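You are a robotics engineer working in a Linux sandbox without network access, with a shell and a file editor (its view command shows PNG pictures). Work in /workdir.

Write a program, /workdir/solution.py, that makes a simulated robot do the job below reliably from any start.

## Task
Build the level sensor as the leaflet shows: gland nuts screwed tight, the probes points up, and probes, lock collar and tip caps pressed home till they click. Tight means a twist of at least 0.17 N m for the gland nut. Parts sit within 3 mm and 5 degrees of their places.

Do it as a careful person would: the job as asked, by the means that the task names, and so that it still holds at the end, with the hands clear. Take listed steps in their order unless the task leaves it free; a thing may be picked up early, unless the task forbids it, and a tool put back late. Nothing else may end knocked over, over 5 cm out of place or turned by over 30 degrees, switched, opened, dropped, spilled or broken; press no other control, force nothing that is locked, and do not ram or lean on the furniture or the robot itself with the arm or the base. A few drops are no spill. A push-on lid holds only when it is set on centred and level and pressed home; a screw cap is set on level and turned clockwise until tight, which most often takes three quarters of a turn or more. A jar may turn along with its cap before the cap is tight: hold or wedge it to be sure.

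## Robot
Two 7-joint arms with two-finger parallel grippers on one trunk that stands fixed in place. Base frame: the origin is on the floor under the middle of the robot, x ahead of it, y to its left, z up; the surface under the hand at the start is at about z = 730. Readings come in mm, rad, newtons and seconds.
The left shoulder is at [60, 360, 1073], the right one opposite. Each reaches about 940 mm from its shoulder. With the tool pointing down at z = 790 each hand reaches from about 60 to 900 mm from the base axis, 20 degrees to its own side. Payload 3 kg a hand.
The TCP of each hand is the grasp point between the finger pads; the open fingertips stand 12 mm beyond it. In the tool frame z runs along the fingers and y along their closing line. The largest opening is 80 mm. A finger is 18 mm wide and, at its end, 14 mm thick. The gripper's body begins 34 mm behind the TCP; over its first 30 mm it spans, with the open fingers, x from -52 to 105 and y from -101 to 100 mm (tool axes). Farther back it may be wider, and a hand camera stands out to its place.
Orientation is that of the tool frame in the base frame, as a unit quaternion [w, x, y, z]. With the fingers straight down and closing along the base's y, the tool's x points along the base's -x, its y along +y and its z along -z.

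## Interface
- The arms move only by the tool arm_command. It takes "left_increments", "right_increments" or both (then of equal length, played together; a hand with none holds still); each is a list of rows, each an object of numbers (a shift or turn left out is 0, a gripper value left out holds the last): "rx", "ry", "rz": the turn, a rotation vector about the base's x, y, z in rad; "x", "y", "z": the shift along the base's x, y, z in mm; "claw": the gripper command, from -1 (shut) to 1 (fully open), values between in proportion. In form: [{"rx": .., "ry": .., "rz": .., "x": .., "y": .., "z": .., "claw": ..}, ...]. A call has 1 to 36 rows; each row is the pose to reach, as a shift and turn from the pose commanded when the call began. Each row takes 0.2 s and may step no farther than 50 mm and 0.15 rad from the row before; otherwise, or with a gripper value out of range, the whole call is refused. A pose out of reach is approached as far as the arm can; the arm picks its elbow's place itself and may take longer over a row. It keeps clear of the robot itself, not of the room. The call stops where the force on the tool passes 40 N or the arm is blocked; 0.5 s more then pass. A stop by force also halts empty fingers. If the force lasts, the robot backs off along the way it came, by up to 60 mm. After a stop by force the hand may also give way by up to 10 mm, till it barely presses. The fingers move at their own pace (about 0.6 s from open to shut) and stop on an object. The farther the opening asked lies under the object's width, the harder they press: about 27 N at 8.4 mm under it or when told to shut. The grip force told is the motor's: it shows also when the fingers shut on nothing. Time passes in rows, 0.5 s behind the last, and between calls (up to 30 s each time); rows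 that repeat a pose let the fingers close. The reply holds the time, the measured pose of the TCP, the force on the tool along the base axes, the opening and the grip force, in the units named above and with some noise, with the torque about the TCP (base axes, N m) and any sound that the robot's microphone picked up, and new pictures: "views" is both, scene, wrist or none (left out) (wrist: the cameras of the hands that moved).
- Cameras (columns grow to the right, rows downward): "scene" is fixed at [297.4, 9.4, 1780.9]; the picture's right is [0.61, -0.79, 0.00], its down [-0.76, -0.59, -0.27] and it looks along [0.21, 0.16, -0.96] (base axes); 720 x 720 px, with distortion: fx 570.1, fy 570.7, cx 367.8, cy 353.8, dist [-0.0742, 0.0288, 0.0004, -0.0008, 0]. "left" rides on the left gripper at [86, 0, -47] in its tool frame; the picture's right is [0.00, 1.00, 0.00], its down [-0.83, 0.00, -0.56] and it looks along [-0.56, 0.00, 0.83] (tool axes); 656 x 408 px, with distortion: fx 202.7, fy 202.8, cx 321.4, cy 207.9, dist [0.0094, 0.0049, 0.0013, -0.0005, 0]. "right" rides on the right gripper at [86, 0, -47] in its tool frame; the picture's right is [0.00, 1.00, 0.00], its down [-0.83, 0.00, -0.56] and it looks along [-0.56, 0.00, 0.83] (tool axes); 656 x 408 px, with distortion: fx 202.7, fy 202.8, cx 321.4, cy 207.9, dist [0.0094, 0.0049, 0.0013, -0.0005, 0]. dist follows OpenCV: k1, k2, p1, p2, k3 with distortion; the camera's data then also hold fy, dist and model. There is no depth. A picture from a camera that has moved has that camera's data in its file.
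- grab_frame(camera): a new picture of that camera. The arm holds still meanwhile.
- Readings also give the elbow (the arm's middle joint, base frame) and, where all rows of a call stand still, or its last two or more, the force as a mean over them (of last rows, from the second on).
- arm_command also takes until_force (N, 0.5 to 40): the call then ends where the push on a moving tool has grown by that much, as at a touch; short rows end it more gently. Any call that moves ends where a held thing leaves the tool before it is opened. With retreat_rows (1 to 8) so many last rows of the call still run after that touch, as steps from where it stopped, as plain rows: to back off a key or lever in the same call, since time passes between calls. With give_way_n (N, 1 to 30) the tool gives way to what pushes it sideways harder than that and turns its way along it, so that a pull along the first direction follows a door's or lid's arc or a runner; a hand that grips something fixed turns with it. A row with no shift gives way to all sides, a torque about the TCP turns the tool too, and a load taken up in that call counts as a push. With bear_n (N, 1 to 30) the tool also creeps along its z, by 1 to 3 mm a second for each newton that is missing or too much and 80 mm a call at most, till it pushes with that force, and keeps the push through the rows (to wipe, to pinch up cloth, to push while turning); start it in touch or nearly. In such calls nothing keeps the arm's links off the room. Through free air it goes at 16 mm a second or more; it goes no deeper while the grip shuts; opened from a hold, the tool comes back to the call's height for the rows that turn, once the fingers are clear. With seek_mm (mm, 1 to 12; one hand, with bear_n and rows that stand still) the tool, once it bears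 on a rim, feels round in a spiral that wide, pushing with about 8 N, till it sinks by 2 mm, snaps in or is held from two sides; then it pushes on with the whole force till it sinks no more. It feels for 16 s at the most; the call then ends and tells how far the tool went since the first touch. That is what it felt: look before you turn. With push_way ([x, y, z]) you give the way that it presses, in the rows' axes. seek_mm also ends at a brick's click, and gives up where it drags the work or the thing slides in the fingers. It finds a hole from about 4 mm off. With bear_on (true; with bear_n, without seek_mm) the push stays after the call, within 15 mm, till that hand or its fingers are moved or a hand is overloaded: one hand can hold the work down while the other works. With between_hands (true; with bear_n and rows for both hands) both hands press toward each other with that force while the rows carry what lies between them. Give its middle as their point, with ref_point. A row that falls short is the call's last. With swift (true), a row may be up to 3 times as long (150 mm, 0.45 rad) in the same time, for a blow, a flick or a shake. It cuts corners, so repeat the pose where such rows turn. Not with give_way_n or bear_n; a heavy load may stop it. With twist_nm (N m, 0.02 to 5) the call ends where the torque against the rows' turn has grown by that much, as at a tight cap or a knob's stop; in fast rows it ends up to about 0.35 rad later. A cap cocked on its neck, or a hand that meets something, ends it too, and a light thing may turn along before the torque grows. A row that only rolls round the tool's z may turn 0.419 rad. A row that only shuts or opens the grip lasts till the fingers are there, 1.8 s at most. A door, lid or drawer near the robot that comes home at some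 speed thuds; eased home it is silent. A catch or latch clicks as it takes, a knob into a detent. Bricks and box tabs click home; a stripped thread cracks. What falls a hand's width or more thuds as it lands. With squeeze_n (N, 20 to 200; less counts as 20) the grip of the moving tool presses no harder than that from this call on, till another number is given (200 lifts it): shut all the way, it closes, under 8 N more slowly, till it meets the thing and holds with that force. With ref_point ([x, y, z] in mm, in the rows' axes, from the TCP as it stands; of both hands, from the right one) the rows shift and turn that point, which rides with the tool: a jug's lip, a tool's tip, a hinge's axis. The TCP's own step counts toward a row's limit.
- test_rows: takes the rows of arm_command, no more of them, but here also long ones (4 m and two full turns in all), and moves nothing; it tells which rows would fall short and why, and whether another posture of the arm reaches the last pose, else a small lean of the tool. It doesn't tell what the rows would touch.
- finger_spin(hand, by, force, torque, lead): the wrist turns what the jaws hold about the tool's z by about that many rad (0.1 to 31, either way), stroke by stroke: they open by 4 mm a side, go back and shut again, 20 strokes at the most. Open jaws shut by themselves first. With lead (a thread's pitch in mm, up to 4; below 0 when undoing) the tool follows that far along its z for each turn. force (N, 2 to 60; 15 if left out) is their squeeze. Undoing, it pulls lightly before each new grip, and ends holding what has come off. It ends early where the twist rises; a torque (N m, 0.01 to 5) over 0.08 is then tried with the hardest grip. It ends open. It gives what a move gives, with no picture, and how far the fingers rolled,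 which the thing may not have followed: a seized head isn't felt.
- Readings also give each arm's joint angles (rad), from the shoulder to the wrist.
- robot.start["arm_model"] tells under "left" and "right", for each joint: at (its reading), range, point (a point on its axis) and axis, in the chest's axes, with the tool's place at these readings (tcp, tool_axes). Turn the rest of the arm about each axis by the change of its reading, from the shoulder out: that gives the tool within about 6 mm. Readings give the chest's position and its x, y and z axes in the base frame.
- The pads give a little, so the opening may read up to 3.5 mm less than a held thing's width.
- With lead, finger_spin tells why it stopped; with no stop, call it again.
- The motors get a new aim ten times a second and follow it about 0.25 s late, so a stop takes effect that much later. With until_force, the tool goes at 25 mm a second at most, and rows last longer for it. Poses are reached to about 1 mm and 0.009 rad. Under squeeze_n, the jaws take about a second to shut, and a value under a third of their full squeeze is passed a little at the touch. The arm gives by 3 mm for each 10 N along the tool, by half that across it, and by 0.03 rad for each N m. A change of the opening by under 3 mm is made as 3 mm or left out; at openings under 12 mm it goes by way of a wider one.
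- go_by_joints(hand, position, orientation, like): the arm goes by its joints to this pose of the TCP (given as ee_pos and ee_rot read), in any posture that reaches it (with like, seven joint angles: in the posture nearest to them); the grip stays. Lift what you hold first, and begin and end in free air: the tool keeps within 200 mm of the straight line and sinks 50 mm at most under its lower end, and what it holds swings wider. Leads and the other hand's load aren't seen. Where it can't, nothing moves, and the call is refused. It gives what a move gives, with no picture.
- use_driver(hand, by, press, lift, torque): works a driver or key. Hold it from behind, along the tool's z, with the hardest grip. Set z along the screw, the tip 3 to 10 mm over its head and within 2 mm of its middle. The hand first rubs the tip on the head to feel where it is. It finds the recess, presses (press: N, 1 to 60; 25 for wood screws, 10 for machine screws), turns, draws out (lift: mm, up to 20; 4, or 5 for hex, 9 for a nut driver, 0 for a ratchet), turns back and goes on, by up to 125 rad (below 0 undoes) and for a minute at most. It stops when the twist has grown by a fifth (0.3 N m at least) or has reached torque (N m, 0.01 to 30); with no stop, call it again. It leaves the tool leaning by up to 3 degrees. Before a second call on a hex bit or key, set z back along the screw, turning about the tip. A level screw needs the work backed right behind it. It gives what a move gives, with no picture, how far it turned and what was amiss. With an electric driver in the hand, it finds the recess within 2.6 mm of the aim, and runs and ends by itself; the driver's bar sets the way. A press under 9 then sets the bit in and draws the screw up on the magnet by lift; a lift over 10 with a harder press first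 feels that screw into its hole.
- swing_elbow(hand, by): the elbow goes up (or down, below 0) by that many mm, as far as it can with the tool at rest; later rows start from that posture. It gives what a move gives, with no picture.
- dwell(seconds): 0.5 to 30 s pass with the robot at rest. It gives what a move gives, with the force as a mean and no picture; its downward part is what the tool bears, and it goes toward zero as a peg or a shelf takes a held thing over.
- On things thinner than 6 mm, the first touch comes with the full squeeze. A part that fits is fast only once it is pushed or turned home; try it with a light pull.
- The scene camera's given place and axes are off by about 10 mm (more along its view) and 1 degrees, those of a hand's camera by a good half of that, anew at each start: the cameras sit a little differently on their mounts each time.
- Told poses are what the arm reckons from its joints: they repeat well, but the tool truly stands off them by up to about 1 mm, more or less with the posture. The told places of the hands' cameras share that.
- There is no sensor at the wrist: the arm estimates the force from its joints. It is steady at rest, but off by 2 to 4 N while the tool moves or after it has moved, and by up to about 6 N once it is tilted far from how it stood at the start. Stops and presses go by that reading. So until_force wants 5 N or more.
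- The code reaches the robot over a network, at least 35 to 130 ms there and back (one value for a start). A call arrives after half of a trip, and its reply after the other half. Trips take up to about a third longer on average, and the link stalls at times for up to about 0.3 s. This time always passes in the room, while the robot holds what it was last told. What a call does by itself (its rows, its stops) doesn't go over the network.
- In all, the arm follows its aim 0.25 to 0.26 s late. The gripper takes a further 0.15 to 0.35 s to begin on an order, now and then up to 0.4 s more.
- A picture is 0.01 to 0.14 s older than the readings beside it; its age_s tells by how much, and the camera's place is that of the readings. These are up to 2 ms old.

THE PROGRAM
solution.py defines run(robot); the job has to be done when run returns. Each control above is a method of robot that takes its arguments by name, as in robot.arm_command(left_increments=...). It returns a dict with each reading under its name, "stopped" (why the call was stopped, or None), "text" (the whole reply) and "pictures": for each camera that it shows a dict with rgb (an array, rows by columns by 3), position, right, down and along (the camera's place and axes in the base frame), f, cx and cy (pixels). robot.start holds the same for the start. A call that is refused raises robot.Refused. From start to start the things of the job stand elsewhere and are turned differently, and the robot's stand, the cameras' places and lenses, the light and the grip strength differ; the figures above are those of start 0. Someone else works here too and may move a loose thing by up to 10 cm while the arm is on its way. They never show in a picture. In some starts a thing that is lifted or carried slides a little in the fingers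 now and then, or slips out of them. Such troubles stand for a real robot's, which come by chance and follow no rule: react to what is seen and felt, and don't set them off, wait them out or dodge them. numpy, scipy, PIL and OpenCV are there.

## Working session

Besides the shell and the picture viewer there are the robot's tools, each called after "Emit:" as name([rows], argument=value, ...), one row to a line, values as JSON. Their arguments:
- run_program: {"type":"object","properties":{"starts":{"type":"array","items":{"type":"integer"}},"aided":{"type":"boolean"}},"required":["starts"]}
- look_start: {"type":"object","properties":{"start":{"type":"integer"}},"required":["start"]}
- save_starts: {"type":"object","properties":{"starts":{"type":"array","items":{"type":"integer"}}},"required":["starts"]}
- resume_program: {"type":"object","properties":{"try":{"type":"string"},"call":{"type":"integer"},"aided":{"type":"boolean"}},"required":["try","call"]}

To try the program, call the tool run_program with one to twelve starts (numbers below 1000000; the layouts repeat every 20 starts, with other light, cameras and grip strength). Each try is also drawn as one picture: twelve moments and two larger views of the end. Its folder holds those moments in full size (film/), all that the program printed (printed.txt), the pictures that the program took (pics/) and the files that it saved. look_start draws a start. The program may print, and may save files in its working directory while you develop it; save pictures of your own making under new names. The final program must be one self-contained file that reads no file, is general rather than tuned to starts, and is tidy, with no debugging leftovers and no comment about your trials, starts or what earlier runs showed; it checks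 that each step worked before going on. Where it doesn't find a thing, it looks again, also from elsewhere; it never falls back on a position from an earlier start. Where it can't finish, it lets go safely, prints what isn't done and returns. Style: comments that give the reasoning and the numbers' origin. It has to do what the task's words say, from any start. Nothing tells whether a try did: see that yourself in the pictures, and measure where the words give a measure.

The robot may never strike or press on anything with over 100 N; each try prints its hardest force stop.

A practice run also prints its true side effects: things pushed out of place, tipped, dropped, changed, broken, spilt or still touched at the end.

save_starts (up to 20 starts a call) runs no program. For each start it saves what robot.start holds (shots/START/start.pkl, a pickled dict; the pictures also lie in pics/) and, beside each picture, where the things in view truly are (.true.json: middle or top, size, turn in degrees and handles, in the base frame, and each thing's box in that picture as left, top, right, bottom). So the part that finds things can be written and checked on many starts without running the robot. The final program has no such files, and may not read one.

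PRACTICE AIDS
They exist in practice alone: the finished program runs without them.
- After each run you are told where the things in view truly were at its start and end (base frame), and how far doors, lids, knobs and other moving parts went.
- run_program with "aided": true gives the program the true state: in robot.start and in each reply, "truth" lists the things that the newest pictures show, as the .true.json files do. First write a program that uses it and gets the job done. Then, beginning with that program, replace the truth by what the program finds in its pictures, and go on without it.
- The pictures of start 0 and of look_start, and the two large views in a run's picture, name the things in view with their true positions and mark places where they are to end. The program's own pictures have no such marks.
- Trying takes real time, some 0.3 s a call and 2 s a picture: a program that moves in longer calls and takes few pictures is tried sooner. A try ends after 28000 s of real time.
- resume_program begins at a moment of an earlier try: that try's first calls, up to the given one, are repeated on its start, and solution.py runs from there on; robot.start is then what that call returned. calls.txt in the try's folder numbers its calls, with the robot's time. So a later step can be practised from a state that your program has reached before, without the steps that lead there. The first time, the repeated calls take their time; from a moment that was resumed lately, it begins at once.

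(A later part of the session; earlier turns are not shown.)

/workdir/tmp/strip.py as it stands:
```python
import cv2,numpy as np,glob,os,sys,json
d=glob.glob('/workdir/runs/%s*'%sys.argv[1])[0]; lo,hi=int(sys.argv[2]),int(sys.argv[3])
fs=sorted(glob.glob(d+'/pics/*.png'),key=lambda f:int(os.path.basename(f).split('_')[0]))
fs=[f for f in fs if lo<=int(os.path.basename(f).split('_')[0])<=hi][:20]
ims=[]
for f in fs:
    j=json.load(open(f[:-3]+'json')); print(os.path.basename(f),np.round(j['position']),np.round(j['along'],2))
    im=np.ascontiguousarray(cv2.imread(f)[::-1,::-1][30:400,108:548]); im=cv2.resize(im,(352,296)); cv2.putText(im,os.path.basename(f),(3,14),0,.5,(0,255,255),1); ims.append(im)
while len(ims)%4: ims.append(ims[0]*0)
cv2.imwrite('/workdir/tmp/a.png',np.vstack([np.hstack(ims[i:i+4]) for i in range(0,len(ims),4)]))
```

View /workdir/tmp/a.png

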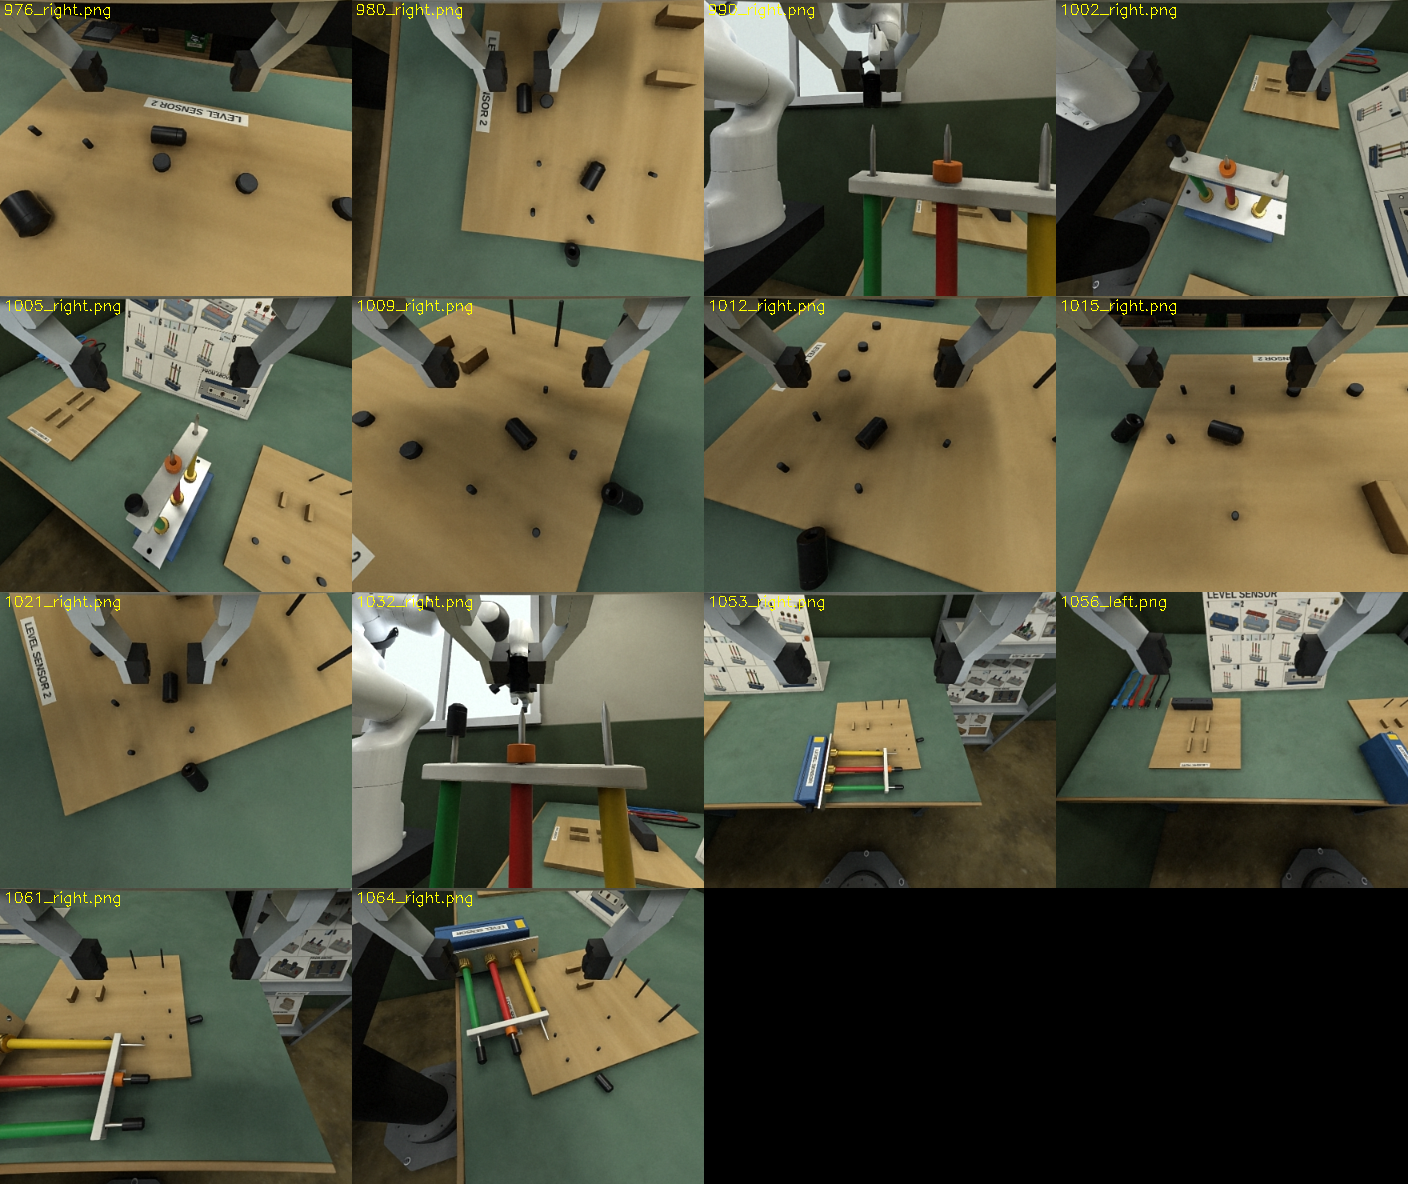

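```bash
cd /workdir && for f in $(grep -l -E "(cap|collar).* did not click" runs/02[0-7]_*/log.txt); do echo == $f; grep -v 'test:' $f | grep -m1 -B12 -A14 -E "(cap|collar).* did not click" | cut -c1-165 | grep -v -E "look v|best|plan|swing"; done 2>&1 | head -230
```

```text
== runs/023_start69/log.txt
2147.9 #1388     arm_command 6 [474.3, 208.3, 974.0] [-6.4, 6.1, 0.4] 11.1 stopped in row 5 (right hand): TOUCH  
2153.2 #1393     arm_command 6 [479.7, 209.8, 975.2] [-6.7, 4.9, 0.7] 11.1 stopped in row 4 (right hand): TOUCH  
2156.0 #1395 MISHAP in offer the tip cap on the outer stud did not go in
2156.0 #1395 == tip cap on the outer stud go 3 
2156.0 #1395   offer 
2168.3 #1401   regard steady 0.14 z 0.32 free 0.47 dfoot [-6.9  0.4  1.8] dlean 0.0 err [-1.7  0.9  6.8] truetilt 178
2168.3 #1401     fit(track) 0.00 sensor head d [0. 0. 0.] 
2168.3 #1401   track False [425.7 213.4 730. ] 178.2
2172.4 #1406     arm_command 6 [479.8, 207.7, 969.7] [-5.8, 5.4, 2.3] 11.1 stopped in row 7 (right hand): TOUCH  
2178.1 #1411     arm_command 6 [478.5, 207.8, 971.2] [-5.5, 4.7, -0.7] 11.1 stopped in row 4 (right hand): TOUCH  
2184.6 #1416   click 
2192.0 #1420 MISHAP in click the tip cap on the outer stud did not click
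2192.0 #1420 == tip cap on the outer stud go 4 
2192.0 #1420   set_down 
2203.8 #1426     arm_command 6 [430.6, -270.6, 742.5] [1.1, 1.0, 2.0] 10.9 stopped in row 10 (right hand): TOUCH  
2207.3 #1427   release [ 430.6 -270.9  742.3] 120 0
2207.3 #1427 == tip cap on the outer stud go 5 
2219.7 #1435     fit(track) 0.80 sensor head d [0.8 5.2 0. ] 
2219.7 #1435   track True [426.5 218.6 730. ] 176.1
2219.7 #1435   found_in None clicks 7 1
== runs/026_start80/log.txt
2277.7 #1432   pick lock collar [513.3 -67.8 744. ] t0 
2286.9 #1437     fit(pick) 0.73 lock collar d [0.5 0.1 0. ] 
2292.5 #1442   take lock collar [514.1 -67.9 744. ] t0 right gap 14.8 stance [514.2 -67.8 753.2] 40 0 -0 grip [ 0.1  0.  14.2] up 0
2292.5 #1442   offer 
2298.6 #1447   regard steady 0.52 z 0.57 free 0.58 dfoot [ 0.   0.1 -1.2] dlean 0.0 
2298.6 #1447   track True [476.7 184.4 730. ] -0.3
2302.6 #1452     arm_command 6 [477.4, 184.9, 977.6] [-4.1, 2.6, 1.3] 14.8 stopped in row 8 (right hand): TOUCH  
2309.3 #1456   click 
2313.4 #1459     arm_command 9.0 [476.4, 185.1, 944.7] [-3.9, -0.2, 2.6] 15.2 stopped in row 3 (right hand): TOUCH  
2317.7 #1461 MISHAP in click the lock collar in the middle did not click
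2317.7 #1461 == lock collar in the middle go 1 
2317.7 #1461   offer 
2320.4 #1466   regard steady 0.02 z 0.55 free 0.57 dfoot [ 0.   0.1 -3.4] dlean -0.0 
2320.4 #1466   track True [476.7 184.4 730. ] -0.3
2327.1 #1471   click 
2331.3 #1474     arm_command 7.0 [476.3, 185.3, 944.8] [-3.2, 0.0, 1.8] 15.2 stopped in row 4 (right hand): TOUCH  
2335.8 #1476 MISHAP in click the lock collar in the middle did not click
2335.8 #1476 == lock collar in the middle go 2 
2335.8 #1476   set_down 
2343.1 #1481     arm_command 6 [425.4, -229.5, 742.7] [-3.3, 1.6, 1.6] 15.2 stopped in row 10 (right hand): TOUCH  
2346.5 #1482   release [ 425.3 -229.4  742.7] 60 0
2346.5 #1482 == lock collar in the middle go 3 
== runs/027_start94/log.txt
1584.8 #961   pick tip cap [ 601.  -191.2  744.8] t90 
1592.0 #965     fit(pick) 0.78 tip cap d [-0.4  0.3  0. ] 
1598.1 #970   take tip cap [ 602.  -190.5  744.8] t90 right gap 10.6 stance [ 598.8 -185.5  751.4] 122 -0 -0 grip [-5.1  0.   6.6] up 90
1598.1 #970   offer 
1605.4 #975   regard steady 0.62 z 0.59 free 0.64 dfoot [ 0.   0.  -0.8] dlean 0.0 err [ 1.9 -1.3 -4.3] truetilt 8
1605.4 #975   track False [519.9 138.2 730. ] 179.9
1611.9 #980   click 
1614.7 #982     arm_command 12.0 [470.3, 142.0, 949.7] [0.5, -0.4, 0.0] 10.6 stopped in row 6 (right hand): TOUCH  
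1618.2 #984     arm_command 0 [469.5, 141.7, 977.3] [0.1, 0.5, -0.6] 10.6 None pop 
1619.4 #984 MISHAP in click the tip cap at the cable gland did not click
1619.4 #984 == tip cap at the cable gland go 1 
1619.4 #984   offer 
1632.6 #991   regard steady 0.31 z 0.37 free 0.49 dfoot [-5.4 -0.1  3.5] dlean 0.0 err [ 4.9 -2.5  9.8] truetilt 174
1632.6 #991   track False [519.9 138.2 730. ] 179.9
1633.7 #993     arm_command 0 [466.6, 141.9, 986.1] [4.8, -0.6, 13.9] 10.6 None snap 
1636.7 #996     arm_command 6 [464.6, 144.4, 985.4] [1.0, -0.7, 1.9] 10.6 stopped in row 3 (right hand): TOUCH  
1641.6 #1001     arm_command 6 [467.0, 142.0, 986.2] [1.5, -0.6, 1.9] 10.6 stopped in row 3 (right hand): TOUCH  
1648.3 #1006   click 
1648.3 #1007     arm_command 0 [464.4, 143.0, 978.2] [0.7, -0.5, 1.3] 20.5 None thud 
1649.2 #1007   release [464.4 143.  978.2] -30 -90
1649.2 #1007 == tip cap at the cable gland go 2 
```

```bash
cd /workdir && grep -n dwell runs/029_start120/calls.txt | head; sed -n 36,75p runs/029_start120/calls.txt | tr '\n' ';'; echo; python tmp/strip.py 029_start120 36 130
```

```text
376:376 694.5 s dwell
535:535 1005.8 s dwell
696:696 1236.3 s dwell
1562:1562 2431.7 s dwell
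36 53.1 s arm_command;37 54.7 s arm_command;38 54.8 s grab_frame;39 58.7 s test_rows;40 61.3 s arm_command;41 63.5 s arm_command;42 63.6 s grab_frame;43 63.7 s test_rows;44 66.7 s arm_command;45 66.9 s grab_frame;46 67.4 s test_rows;47 70.0 s arm_command;48 71.2 s arm_command;49 71.3 s grab_frame;50 72.3 s arm_command;51 73.3 s arm_command;52 74.3 s arm_command;53 76.1 s arm_command;54 77.6 s arm_command;55 77.7 s test_rows;56 78.9 s arm_command;57 81.1 s arm_command;58 82.3 s arm_command;59 84.1 s arm_command;60 85.4 s arm_command;61 85.9 s test_rows;62 86.9 s arm_command;63 88.0 s arm_command;64 88.1 s grab_frame;65 88.3 s test_rows;66 91.3 s arm_command;67 91.4 s grab_frame;68 92.0 s test_rows;69 93.0 s arm_command;70 93.1 s grab_frame;71 93.3 s test_rows;72 96.3 s arm_command;73 96.3 s grab_frame;74 96.9 s test_rows;75 99.9 s arm_command;
040_left.png [514. 761. 966.] [ 0.15 -0.54 -0.82]
046_left.png [646. 662. 967.] [-0.48 -0.28 -0.83]
051_left.png [657. 308. 880.] [-0.49 -0.29 -0.83]
055_left.png [589. 336. 880.] [ 0.14 -0.54 -0.83]
059_left.png [520. 296. 836.] [ 0.55 -0.12 -0.83]
077_left.png [409. 192. 876.] [ 0.56 -0.   -0.83]
081_left.png [454. 249. 876.] [ 0.15 -0.54 -0.83]
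084_left.png [454. 250. 895.] [ 0.14 -0.55 -0.82]
087_left.png [410. 190. 896.] [ 0.56  0.   -0.83]
091_left.png [429. 619. 872.] [ 0.57  0.   -0.82]
095_left.png [475. 679. 872.] [ 0.15 -0.54 -0.83]
099_left.png [493. 706. 829.] [-0.02 -0.56 -0.83]
110_left.png [384. 111. 878.] [ 0.56 -0.   -0.83]
123_left.png [408. 190. 896.] [ 0.56  0.01 -0.83]
127_left.png [454. 250. 896.] [ 0.14 -0.55 -0.83]
130_left.png [459. 645. 887.] [ 0.54 -0.15 -0.83]
```

View /workdir/tmp/a.png

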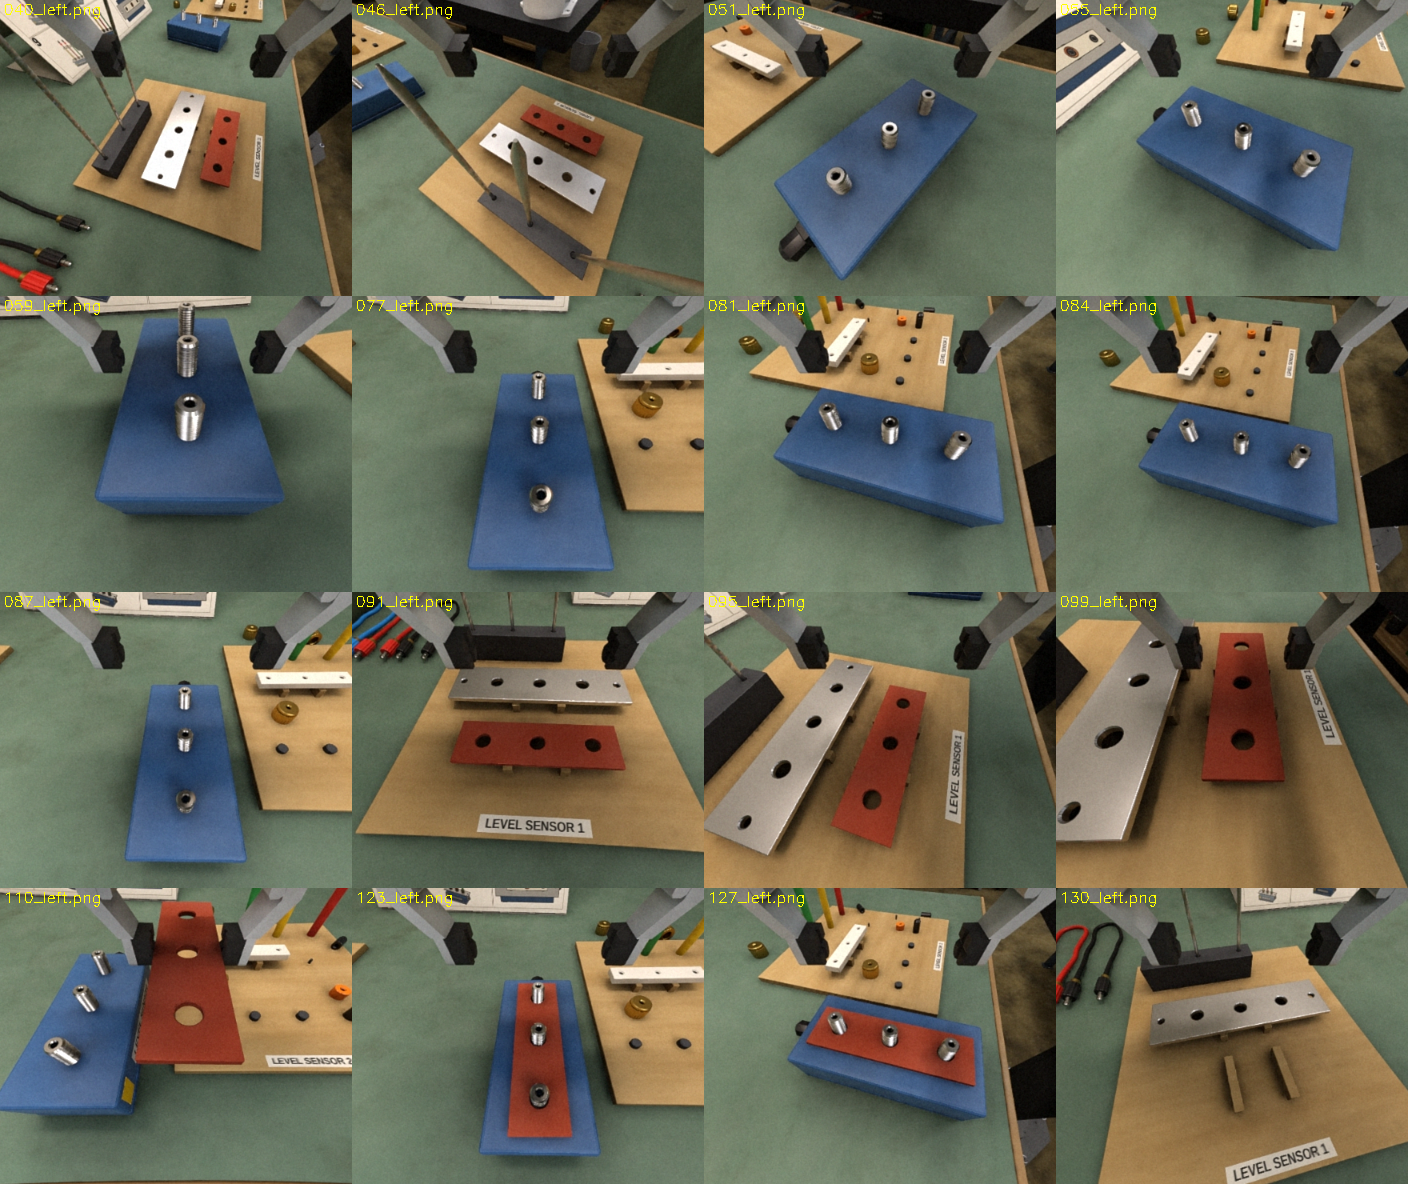

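```bash
cd /workdir && cmp solution.py tmp/final_028.py && echo same && wc -l solution.py && cat tmp/ends.py && ls && ls tries 2>/dev/null | tail -30
```

```text
same
2211 solution.py
import glob,sys,cv2,numpy as np,os
ims=[]
for d in sorted(glob.glob('/workdir/runs/%s_*'%sys.argv[1])):
    fs=sorted(glob.glob(d+'/pics/*.png'),key=lambda f:int(os.path.basename(f).split('_')[0]))
    pair=[]
    for f in fs[-2:]:
        im=cv2.imread(f)[::-1,::-1][90:350,228:428]
        pair.append(cv2.resize(im,None,fx=1.15,fy=1.15,interpolation=cv2.INTER_CUBIC))
    im=np.ascontiguousarray(np.hstack(pair)); cv2.putText(im,d.split('start')[1]+' '+os.path.basename(fs[-1]),(3,14),0,.5,(0,255,255),1); ims.append(im)
while len(ims)%3: ims.append(ims[0]*0)
cv2.imwrite('/workdir/tmp/a.png',np.vstack([np.hstack(ims[i:i+3]) for i in range(0,len(ims),3)]))
pics
runs
shots
solution.py
src
start0
tmp
```

```bash
cd /workdir && cat src/70_job.py
```

```text
# ---------------------------------------------------------------------------
# The job.
# ---------------------------------------------------------------------------

STANDOFF = 22.   # over a grip, for the last look
RUN_UP = 12.     # ahead of the fingers, as they come down to push the work
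HOVER = 2.5      # over the mouth of a hole, between tries
PATIENCE = 20    # goes at one step; turning a part over takes some of them


def next_try(misses, reach, doubt):
    """The offset that is likeliest to be within `reach` of a hole which is expected
    within `doubt` of zero, now that these offsets have missed it."""
    chart = Chart((0, 0), 8, 0.25)
    odds = (1 + ((chart.xy / doubt) ** 2).sum(2) / 4) ** -3.5
    for miss in misses:
        odds *= ramp(np.linalg.norm(chart.xy - miss, axis=2), 0.6 * reach, 1.1 * reach) + 0.05
    return chart.peaks(lambda _: cv2.GaussianBlur(odds, (0, 0), reach / 2 / chart.step), [0], 1)[0][1]


class Job:
    def __init__(self, robot):
        self.crew = Crew(robot)
        self.link, self.scene = self.crew.link, self.crew.scene
        self.work = None
        self.rooms = []     # the clearances round the work, with a tight and a wide margin
        self.fresh = None   # pictures of the work, while nothing has touched it since
        self.goes = 0
        self.snaps = 0      # how many clicks had been heard when this go began
        self.chance = np.random.default_rng(0)

    @property
    def hand(self):
        return self.crew.hand

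    def persist(self, step, *arguments):
        """Have goes at a step till it tells that it is done."""
        self.goes = 0
        while self.goes < PATIENCE:
            try:
                if step(*arguments):
                    return True
                self.goes += 1
            except Mishap as mishap:
                print(f'Trying again: {mishap}.')
                self.goes, self.fresh = self.goes + mishap.weight, None
        return False

    def take_stock(self):
        self.work = Work(self.link, self.scene, self.crew.survey())
        return True

    def tidy_up(self, shape):
        """Put down what is not needed now, and look for what has just gone astray: it may lie in the way."""
        if self.hand.load and self.hand.load.shape is not shape:
            self.set_down()
        for part in self.scene.astray[:]:
            if not part.sought and not self.hand.load:
                self.fresh = None
                self.crew.search(part, 'nearby')

    def spare(self, shape):
        """The part of this shape to take next: the nearest to the work of those that have given the least trouble."""
        return min((part for part in self.scene.parts if part.shape is shape and part not in self.work.built.values()),
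                   key=lambda part: (len(part.failed), apart(part.middle, self.work.head.foot)), default=None)

    def locate(self, shape):
        """A spare part, freshly measured. One that has gone astray comes first, till it has been sought everywhere."""
        spare = self.spare(shape)
        for part in self.scene.astray:
            if part.shape is shape and not (spare and part.sought == 'everywhere'):
                if self.crew.search(part, 'everywhere'):
                    return part
                raise NotFound(f'a {shape.name} is nowhere to be seen')
        if spare is not self.crew.measured and not self.crew.examine(spare):
            raise Mishap(f'the {shape.name} is not where it was')
        return spare

    def inspect(self):
        """Pictures of the work by the camera of the hand that is going to work on it."""
        if not self.fresh or self.fresh[0].lens is not self.hand.lens:
            work, self.fresh = self.work, None
            top = max(solid[:, 2].max() for part in work.parts for solid in part.solids)
            views = self.hand.look_round(np.array([*work.head.foot[:2], top - 15]), 2, 70, work.parts)
            if not work.track(views):
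                work.find_again(self.hand)
            self.fresh = views
        return self.fresh

    # -- Picking up ----------------------------------------------------------

    def plan_grips(self, hand, part, seat=None, without=()):
        """The ways for this hand to take a part, costed along with the way into the seat that each leaves."""
        shape, choices, put_costs = part.shape, [], {}
        grid = list((holds_on_round if shape.round else holds_on_bar)(part))
        ways = [part, part.end_for_end()] if shape.reversible else [part]
        last_resort = [(45, 2.5, 1, 4000)] * bool(part.failed)   # making room comes first
        for penalty, slack, margin, extra in [(0, 6, 4, 0), (12, 4, 2, 0), (30, 2.5, 1, 0), *last_resort]:
            room = Clearance(self.scene, margin, [part, *without], hand)
            for hold in holds_near(grid, extra, shape, self.chance) or grid:
                if hand.strain(hold.stance) == np.inf or bite(hold.stance, hold.touch) < 2:
                    continue
                gap = min(hold.span + 2 * slack, Hand.WIDE)
                lift = max(room.lift(hold.stance, [hold.width, gap]), 0)
                stance = hold.stance.raised(lift)
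                held = bite(stance, hold.touch)
                if held < 2 or meets_palm(stance, part):
                    continue
                cost = hold.cost + penalty + 1.5 * lift + 4 * max(7 - held, 0) + hand.strain(stance)
                if seat:
                    grips = [inverse(stance.pose) @ way.pose for way in ways]
                    key = tuple(np.round([*grips[0][:3, 2] * 10, *grips[0][:3, 3] / 5]))
                    if key not in put_costs:
                        put_costs[key] = min(self.put_cost(hand, part, seat, grip) for grip in grips)
                    cost += put_costs[key]
                # A thin thing that lies flat is only caught with the fingertips right on the table.
                deeper = 2.5 * (min(shape.width, shape.height) <= 5 and lift > 0.5 and not part.stands_tall)
                choices.append(Choice(cost + self.chance.uniform(0, 1 + 6 * len(part.failed)),
                                      stance.raised(STANDOFF), stance.raised(-deeper), gap, hold.width))
            if least(choices) < (penalty + 12 if margin > 1 else np.inf):
                break
        return choices

    def put_cost(self, hand, part, seat, grip):
        """What it takes to get a part from this grip into its seat, at worst by way of the table."""
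        lean = upright_lean(grip)
        detour = 80 + 20 * part.detours + abs(lean - np.clip(lean, -20, 50))
        return min(least(self.plan_puts(hand, seat, grip, step=30)), detour)

    def fetch(self, part, seat=None):
        """Pick a part up with the hand that has the best way to it; if neither has one, make room."""
        nearer = self.crew.hand_for(part.middle)
        self.rooms = [Clearance(self.scene, margin, [part]) for margin in (1.5, 4)]
        plans, costs = {}, {}
        for hand in sorted(self.crew.hands, key=lambda hand: hand is not nearer):
            handicap = 30 * part.failed.count(hand) + 40 * (hand is not nearer)
            if handicap < min(costs.values(), default=np.inf):
                plans[hand] = self.plan_grips(hand, part, seat)
                costs[hand] = least(plans[hand]) + handicap
        hand = self.crew.turn_to(min(costs, key=costs.get))
        try:
            if not plans[hand] or len(part.failed) % 5 == 4 and not part.stands_tall:
                self.make_room(part, seat)
            if seat:
                self.inspect()
            self.pick(part, plans[hand])
        except Mishap:
            part.failed.append(hand)
            self.crew.measured = None
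            raise
        if seat and part.shape.reversible:
            hand.regrip(min((part.pose, part.end_for_end().pose),
                            key=lambda pose: self.put_cost(hand, part, seat, inverse(hand.tool) @ pose)))

    def pick(self, part, choices):
        hand, self.crew.measured = self.hand, None
        choice = hand.travel(choices)
        fit = self.scene.fit(part, [hand.look()], (1, 1, 0, 0, 0, 0), reaches=(4, 3, 2))
        if fit.score > 0.25:
            choice = choice._replace(stance=choice.stance.shifted(fit.part.foot - part.foot))
            part.pose = fit.part.pose
        elif not part.failed:   # if it is found there again, it is only the hand's shadow that hides it
            raise Mishap(f'the {part.shape.name} is no longer where it was')
        hand.settle(lambda: choice.stance.place - hand.stance.place)
        hand.lower(choice.stance.place[2] - choice.then.place[2], force=8)
        if hand.stance.place[2] > choice.stance.place[2] - STANDOFF + 3:
            hand.rise(STANDOFF)
            raise Mishap(f'the fingers met something on their way down to the {part.shape.name}')
        hand.take(part, choice.width)

    def make_room(self, part, seat):
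        """Take away the spare part that keeps the hand from this one. If there is none, push the work or the part."""
        others = [other for other in self.scene.parts if other not in (part, *self.work.parts)
                  and other.shape not in (LEAFLET, PROBE) and apart(other.middle, part.middle) < 160]

        def cost_without(gone):
            return min(least(self.plan_grips(self.hand, part, seat, gone)), 1e3)

        if others and cost_without(others) < cost_without([]) - 20:
            other = min(others, key=lambda other: cost_without([other]) + apart(other.middle, part.middle) / 2
                        - other.shape.height / 4 + 1e3 * len(other.failed))
            if self.crew.examine(other):
                other.failed.append(self.hand)
                self.pick(other, self.plan_grips(self.hand, other))
        elif part not in self.work.built.values():
            went = None
            with suppress(NoWay):
                went = seat and self.push(self.plan_slides, part, force=25)   # the work weighs about 12 N
            if went is not None:
                self.work.move(frame(unit(went) * max(np.linalg.norm(went) - RUN_UP, 0)) @ self.work.head.pose)
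                self.inspect()
            elif not part.stands_tall:
                self.push(self.plan_shoves, part, force=12)
                self.scene.lose(part)
        raise Mishap(f'the {part.shape.name} was hard to get at')

    def plan_slides(self, hand, part):
        """The ways to slide the work away from a part. The open fingers meet it at two
        points, so that it doesn't turn, and low down, so that it doesn't tip."""
        work, head, choices = self.work, self.work.head, []
        things, points = self.scene.relief(2, work.parts), carry(part.pose, part.shape.skin)
        room, on_the_way = (Clearance(self.scene, 2, without, hand) for without in ((), work.parts))

        def elbowroom(shift):
            """How far the part is from the row of probes. At 150 mm the palm passes any way round."""
            x, y, _ = carry(inverse(head.pose), points - shift).T
            return np.minimum(np.hypot(np.maximum(abs(x) - PITCH, 0), y), 150).mean()

        for turn, lean in itertools.product(range(0, 360, 90), (-14, -21, -28)):
            depth, breadth = (HEAD.width, PLATE.length) if turn % 180 else (PLATE.length, HEAD.width)
            yaw, gap = bearing(head.pose[:, 0]) + turn, min(breadth - 45, Hand.WIDE)
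            tips = head.foot - heading(yaw) * (depth / 2 + RUN_UP + 8) + UP * 18
            stance = Stance(tips - 12 * Stance(tips, yaw, lean).pose[:3, 2], yaw, lean)
            front = carry(frame(head.foot, yaw), line(*[(depth / 2 + 12, y, 0) for y in (-breadth / 2, breadth / 2)]))
            lift = max(room.lift(stance, [gap]), 0)
            for length in range(0, 111, 5):
                shift = length * heading(yaw)
                end = stance.shifted(shift + RUN_UP * heading(yaw))
                lift = max(lift, on_the_way.lift(end, [gap]))
                if lift > 17 or things.depth_of(front + shift) > 0 or not self.scene.on_table(front + shift).all():
                    break
                near, far = sorted(apart(head.foot + shift, each.shoulder) for each in self.crew.hands)
                gain = elbowroom(shift) - elbowroom(0)
                if gain > 12 and near < 640:
                    cost = hand.strain(stance) + hand.strain(end) + lift + 0.15 * max(far - 720, 0) + 0.1 * length
                    choices.append(Choice(cost - gain, stance.raised(lift + STANDOFF), end.raised(lift), gap))
        return choices

    def plan_shoves(self, hand, part):
        """The ways to push a part toward the open with the shut fingers; best near its top, so that one
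        on its edge falls flat. A long one may also be pushed round by one of its ends."""
        points, things = carry(part.pose, part.shape.skin), self.scene.relief(0.5, [part])
        tabletop, room = self.crew.tabletop, Clearance(self.scene, 2, [part], hand)
        edge, upright = tabletop.room([part])
        openness = 0.3 * np.minimum(upright, 150) + 0.5 * np.minimum(edge, 40)
        lengthwise, pushes = bearing(part.axis if part.shape.round else part.pose[:, 0]), []
        for way, share, depth in itertools.product(lengthwise + np.arange(0, 360, 30), (0, -0.4, 0.4), (7, 14, 26)):
            along, across, height = carry(inverse(frame(part.middle, way)), points).T
            aside = share * np.ptp(across)
            met = (abs(across - aside) < 7) & (height > height.max() - depth + 2)
            if met.any() and depth < np.ptp(height) + 7:
                tips = carry(frame(part.middle, way), (along[met].min() - 20, aside, height.max() - depth))
                for turn, lean in itertools.product(range(0, 360, 90), (0, -20, 20, -35, 35, 55)):
                    stance = Stance(tips - 12 * Stance(tips, way + turn, lean).pose[:3, 2], way + turn, lean)
                    wedging = abs(lean) * (turn % 180 == 0) * 5 / np.ptp(height)   # it would ride up a thin part
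                    cost = depth + 30 * abs(share) + 0.2 * abs(lean) + wedging + hand.strain(stance)
                    pushes.append((cost + self.chance.uniform(0, 15), stance, heading(way), share))

        choices = []
        for cost, stance, way, share in sorted(pushes, key=lambda push: push[0]):
            if cost == np.inf or len(choices) > 40:
                break
            # The fingertips have to stay under the part's top. They reach it after some 8 mm.
            spare = points[:, 2].max() - 1.6 - carry(stance.pose, finger_points(0))[:, 2].min()
            lift = 0
            for length in range(0, 60 if share else 130, 8):
                lift, moved = max(lift, room.lift(stance.shifted(length * way), [0])), max(length - 8, 0) * way
                blocked = (things.at(points + moved) > points[:, 2] + 3).mean() * (1 - 2 * abs(share))
                if lift > spare or blocked > 0.1 or not self.scene.on_table(part.middle + moved + 40 * way):
                    break
                if length >= 32 and length % 16 == 0:
< truncated lines 262-306 >
...rip, step=15):
        """The stances from which a part in this grip can go into its seat."""
        shape, mouth, lean = seat.shape, self.work.mouth(seat), upright_lean(grip)
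        lopsided = not shape.round and abs(grip[0, 3]) > 16   # the plate would droop
        if abs(grip[1, 2]) > 0.5 or lopsided or abs(lean) > (115 if shape.height > 20 else 38):
            return []
        yaws = bearing(mouth[:, 0]) + np.arange(0, 360, step if shape.round else 180)
        gaps = [shape.width, shape.width + 9]
        may_fall = 0 if seat.fastening != 'lay' else 30 if shape.round else 6
        choices = []
        for stance in (carrying(grip, mouth, yaw) for yaw in yaws):
            home = stance.raised(seat.foot - seat.mouth)
            cost = hand.strain(stance.raised(25)) + hand.strain(home) + 0.1 * abs(lean) + 15 * (lean < -45)
            if cost < np.inf and self.rooms[0].lift(home, gaps) <= may_fall:
                cramped = self.rooms[1].lift(home, gaps) > may_fall
                across = abs(np.cos(np.radians(stance.yaw - bearing(mouth[:, 0]))))   # the row hides itself lengthwise
                choices.append(Choice(cost + 12 * cramped + 6 * across, stance.raised(12), home))
        return choices

    def free_spots(self, part):
        """(cost, place, yaws of the hand) for putting a part aside."""
        hand, plank, tabletop = self.hand, self.scene.boards[0], self.crew.tabletop
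        if part.shape is PLATE and part.contains(self.scene.slots(plank)[1].middle, 10):
            # The probes keep the hand from the plate's middle. On the gasket's empty ribs it is clear of them.
            return [(0, self.scene.slots(plank)[0].foot, [hand.stance.yaw])]
        edge, things = tabletop.room([part])
        size = part.shape.size / 2
        cost = (np.maximum(size + 140 - things, 0) + 3 * np.maximum(size + 60 - edge, 0) + 1e4 * (edge < 35)
                + np.maximum(abs(tabletop.distance(hand.shoulder) - 530) - 150, 0)
                + 3 * np.maximum(270 - tabletop.distance(hand.other_rest), 0) + 0.1 * tabletop.distance(part.middle))
        if hand in part.failed or apart(hand.shoulder, self.work.head.foot) > 770:   # let the other hand have a go
            cost += 0.5 * np.maximum(np.maximum(*[tabletop.distance(each.shoulder) for each in self.crew.hands]), 700)
        return [(1e4 - score, np.array([*place, TABLE]), range(0, 360, 30))
                for score, place, _ in tabletop.chart.peaks(lambda _: 1e4 - cost, [0], 60, 8 + 2 * part.detours)]

    def set_down(self):
        """Put the load on a free spot. A part that can only go in upright is put as upright as the hand
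        can lean near the table; the others may also lie, and a probe has to."""
        hand, part, shape = self.hand, self.hand.load, self.hand.load.shape
        tilts = [-90, 90] if shape is PROBE else [0, -90, 90] if shape.round and shape.height > 20 else [0]
        aims = [wrap(upright_lean(hand.grip) + tilt) for tilt in tilts] if abs(hand.grip[1, 2]) < 0.5 else [0]
        leans = {(lean, abs(lean - aim) + 0.2 * abs(lean)) for aim in aims for lean in np.clip(aim, -20, (50, 70))}
        room, choices = Clearance(self.scene, 3, [part], hand), []
        for (cost, spot, yaws), (lean, lean_cost) in itertools.product(self.free_spots(part), leans):
            for yaw in yaws:
                turned_so = Stance(np.zeros(3), yaw, lean).pose @ hand.grip
                points = carry(turned_so, shape.solids[0][0])
                stance = Stance(spot - (*points.mean(0)[:2], points[:, 2].min()), yaw, lean)
                lift = max(room.lift(stance, [hand.gap + 9], hand.load_points), 0)
                awkward = self.chance.uniform(0, 1 + 10 * part.detours)
                if shape.round and tilt_of(turned_so) > 45:   # it is best taken up again leaning in from its top
                    again = Stance(spot + turned_so[:3, 2] * shape.height / 3, bearing(turned_so[:, 2]), 48)
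                    awkward += min(hand.strain(again) + 100 * (room.lift(again.raised(25), [20]) > 0), 100)
                if lift < 14:
                    choices.append(Choice(cost + 3 * lean_cost + lift ** 2 / 4 + hand.strain(stance) + awkward,
                                          stance.raised(lift + STANDOFF), stance.raised(lift)))
        part.detours += 1
        hand.travel(choices)
        hand.lower(STANDOFF + 8, force=6, pace=3)
        hand.release()

    def site_head(self):
        """Stand the head between the boards where both hands reach it at full height, with room
        for them all round. Tells whether it stands so."""
        head, tabletop = self.work.head, self.crew.tabletop
        self.tidy_up(HEAD)
        if not self.hand.load:
            self.locate(HEAD)
        edge, things = tabletop.room([head])
        x, y = np.moveaxis(tabletop.chart.xy, 2, 0)
        far = np.maximum(*[tabletop.distance(hand.shoulder) for hand in self.crew.hands])
        between = (self.scene.boards[1].foot[1] < y) & (y < self.scene.boards[0].foot[1])

        def merit(yaw):
            to_edge, to_things = (tabletop.least_along(layer, yaw, 2 * PITCH) for layer in (edge, things))
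            shortfalls = ((far - 680, 1), (170 - to_things, 0.5), (88 - to_things, 5), (62 - to_edge, 5),
                          (420 - x, 1), (self.scene.table[0, 0] + 115 - x, 5))
            return (1e4 * between - 0.1 * far - 0.3 * abs(yaw)
                    - sum(weight * np.maximum(short, 0) for short, weight in shortfalls))

        score, place, yaw = tabletop.chart.peaks(merit, [0, -20, -40], 50)[0]
        if not self.hand.load:
            now = merit(wrap(bearing(head.pose[:, 0]), 180))[tabletop.distance(head.foot) < 8].max()
            if now > score - 15 and tilt_of(head.pose) < 4:
                head.pose, self.fresh = frame((*head.foot[:2], TABLE), bearing(head.pose[:, 0])), None
                head.pose = with_gland_ahead(head, self.inspect())
                return True
            self.fetch(head)
        hand = self.hand
        stances = [carrying(hand.grip, frame((*place, TABLE)), yaw + turn) for turn in (0, 180)]
        hand.travel([Choice(hand.strain(stance) + 0.1 * abs(hand.wound(stance).yaw - hand.stance.yaw),
                            stance.raised(12), stance) for stance in stances])
        hand.lower(22, force=7, pace=3)
        hand.release()
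        return False

    # -- Building ------------------------------------------------------------

    def build_in(self, seat):
        """One go at getting a part into its seat; tells whether it is home."""
        work, self.snaps = self.work, self.link.snaps
        self.tidy_up(seat.shape)
        if not self.hand.load:
            spare = self.spare(seat.shape)
            self.crew.turn_to(self.crew.hand_for(spare.middle) if spare and not self.goes else self.hand)
            views, part = self.inspect(), work.built.get(seat)
            if self.goes and (seat not in work.clicked or seat in work.doubted):   # a click is proof enough
                part = work.found_in(seat, views)
            part = part or self.locate(seat.shape)
            if not work.is_in(part, seat):
                work.fast.discard(seat)
            elif work.is_home(work.built.setdefault(seat, part), seat):
                part.pose = work.home(seat)
                return True
            if seat.fastening != 'screw' or seat not in work.built:
                self.fetch(part, seat)

        hand = self.hand
        if hand.load and not work.is_in(hand.load, seat):
            work.built.pop(seat, None)
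            self.rooms = [Clearance(self.scene, margin, [hand.load]) for margin in (1.5, 4)]
            choices = self.plan_puts(hand, seat, hand.grip)
            if not choices or hand.offers > 1 + (seat.shape is PROBE):
                hand.load.failed += [hand] * (hand.offers > 0)
                self.set_down()
                return False
            self.offer(seat, choices)
        self.fresh = None
        {'lay': self.lay, 'screw': self.screw, 'click': self.click}[seat.fastening](seat)
        return False

    def offer(self, seat, choices):
        """Bring the load to its seat and feel for the way in."""
        hand, part, work = self.hand, self.hand.load, self.work
        hand.offers, self.fresh = hand.offers + 1, None
        if not part.shape.round:   # a bar hides the work from the camera, so look from beside it
            choices = [each._replace(stance=each.stance.shifted(side * 80 * each.stance.pose[:3, 1] + 15 * UP))
                       for each in choices for side in (-1, 1)]
        choice = hand.travel(choices)
        view = hand.look()
        if self.regard(view) < 0.49 and part.shape is PROBE:   # one that hangs straight scores 0.6 to 0.85
            hand.offers = PATIENCE
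            hand.rise(45)   # it may have slid down into its nut
            raise Mishap('the probe hangs askew in the fingers')
        if not work.track([view]) and abs(choice.then.lean) < 25 and hand.offers == 1:
            work.find_again(hand)

        mouth, yaw = work.mouth(seat), choice.then.yaw
        if not part.shape.round:
            yaw += wrap(bearing(mouth[:, 0]) - bearing(part.pose[:, 0]), 180)
        hover, depth = 10, min(0.25 * (seat.mouth - seat.foot), 8) + 1.5
        hand.move(carrying(hand.grip, mouth, yaw).raised(hover), pace=20)
        # A probe finds its hole from 1.2 mm off, the other parts from 1.8. Pads and
        # camera fix the foot better sideways than in the direction of the view.
        reach, doubt, tries = (1.2, (1.8, 0.9), 24) if part.shape is PROBE else (1.8, (1.5, 1.1), 9)
        target, misses = frame(mouth[:3, 3], yaw), []
        while len(misses) < tries:
            aim = carry(target, (*next_try(misses, reach, doubt), 0))
            hand.settle(lambda: aim + UP * hover - part.foot)
            misses.append(carry(inverse(target), part.foot)[:2])
            hand.lower(hover + depth + 2, force=6, pace=2)
            if part.foot[2] < aim[2] - depth + 1.5:
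                return
            if part.foot[2] > aim[2] + 1:   # nothing is there to touch: the part has slid down in the fingers
                hand.regrip(frame(UP * (aim[2] - part.foot[2])) @ part.pose)
            hover = HOVER
            hand.rise(aim[2] + hover + 1.5 - part.foot[2])
        self.withdraw(seat, 'did not go in')

    def withdraw(self, seat, reason):
        hand, part = self.hand, self.hand.load
        hand.rise(TABLE + seat.mouth + 15 - part.foot[2])
        if part.shape is CAP:
            hand.regrip(part.end_for_end().pose)   # its ends look much alike: it may be the closed one
        raise Mishap(f'the {seat} {reason}')

    def let_go(self, seat, pose):
        part = self.work.built[seat] = self.hand.load
        self.hand.release()
        part.pose = pose

    def lay(self, seat):
        """Let the part down as far as the hand can follow; it slides the rest."""
        hand = self.hand
        depth = hand.load.foot[2] - TABLE - seat.foot
        room = Clearance(self.scene, 1.5, [hand.load])
        hindered = room.lift(hand.stance.raised(-depth), [hand.gap, hand.gap + 9])
        hand.lower(depth - max(hindered, -1), force=9, pace=2)
        self.let_go(seat, self.work.home(seat))

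    def click(self, seat):
        hand, part, work, idle = self.hand, self.hand.load, self.work, self.hand.push
        home = TABLE + seat.foot
        stuck = hand.lower(part.foot[2] - home - 9, force=8) and part.foot[2] > home + 16
        for force in (18, 23, 28):   # the fits take at 10 to 20 N
            if self.link.snaps == self.snaps and not stuck:
                hand.lower(max(part.foot[2] - home, 0) + 8, force=max(force - hand.push + idle, 5), pace=1.5)
        if self.link.snaps == self.snaps and seat not in work.fast:
            self.withdraw(seat, 'did not click')
        work.doubted = [other for other in work.doubted if other != seat]
        work.fast.add(seat)
        # The arm is a spring of 0.3 mm a newton along the tool and half that across it. Take off the
        # push, all but what its reading may be off: a pull of 7 N would draw the probe.
        hand.rise((hand.push - idle - 4) * 0.15 * (1 + abs(hand.tool[2, 2])))
        self.let_go(seat, work.home(seat))

    def screw(self, seat):
        hand, work = self.hand, self.work
        if hand.load:
            hand.lower(hand.load.foot[2] - TABLE - seat.foot - 4.5, force=5, pace=1.5)
            self.let_go(seat, hand.load.pose)
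        nut = work.built[seat]
        place = np.array([*work.mouth(seat)[:2, 3], nut.foot[2] + NUT.hold + PAD_MIDDLE])
        if abs(hand.stance.lean) > 4 or np.linalg.norm(hand.stance.place - place) > 5:
            hand.travel([Choice(hand.strain(stance), stance, gap=NUT.width + 9)
                         for stance in (Stance(place, yaw) for yaw in range(0, 360, 30))])
        for _ in range(3):   # it takes some 27 rad, and one call makes 18
            hand.move(Stance(place, hand.stance.yaw), pace=5)
            hand.settle(lambda: place - hand.stance.place)
            # The thread's pitch is 1.5 mm. The torque asked leaves room over the 0.17 N m that count as tight.
            stopped = self.link.call('finger_spin', hand=hand.side, by=31, force=15, torque=0.25, lead=1.5)
            twist = re.search(r'about ([\d.]+) N m', str(stopped))
            if 'rose to the torque' in str(stopped) or twist and float(twist.group(1)) >= 0.2:
                work.fast.add(seat)
            place[2] = hand.stance.place[2]
            hand.open(NUT.width + 9)   # a spin that breaks off leaves the jaws shut
            hand.rise(STANDOFF)
            hand.unwind()
            if stopped or place[2] < TABLE + seat.foot + NUT.hold:
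                break

    def build(self):
        if not (self.persist(self.take_stock) and self.persist(self.site_head)):
            return
        for _ in range(2 * len(SEATS)):   # some may have to be pressed again
            seat = self.work.next_seat()
            if not seat:
                return
            self.work.done.discard(seat)
            if not self.persist(self.build_in, seat):
                return
            self.work.done.add(seat)

    def clear_hands(self):
        for hand in sorted(self.crew.hands, key=lambda hand: hand is not self.hand):
            try:
                if hand.load:
                    self.set_down()
                hand.park()
            except Mishap as mishap:
                print(f'Could not clear the {hand.side} hand: {mishap}.')

    def report(self):
        missing = [str(seat) for seat in SEATS if not (self.work and seat in self.work.done)]
        if self.work and self.work.loose:
            missing.append('a click fit that was heard to come loose')
        print('Not done: ' + '; '.join(missing) + '.' if missing else 'The level sensor is built.')


def run(robot):
    job = Job(robot)
    job.build()
    job.clear_hands()
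    job.report()
```

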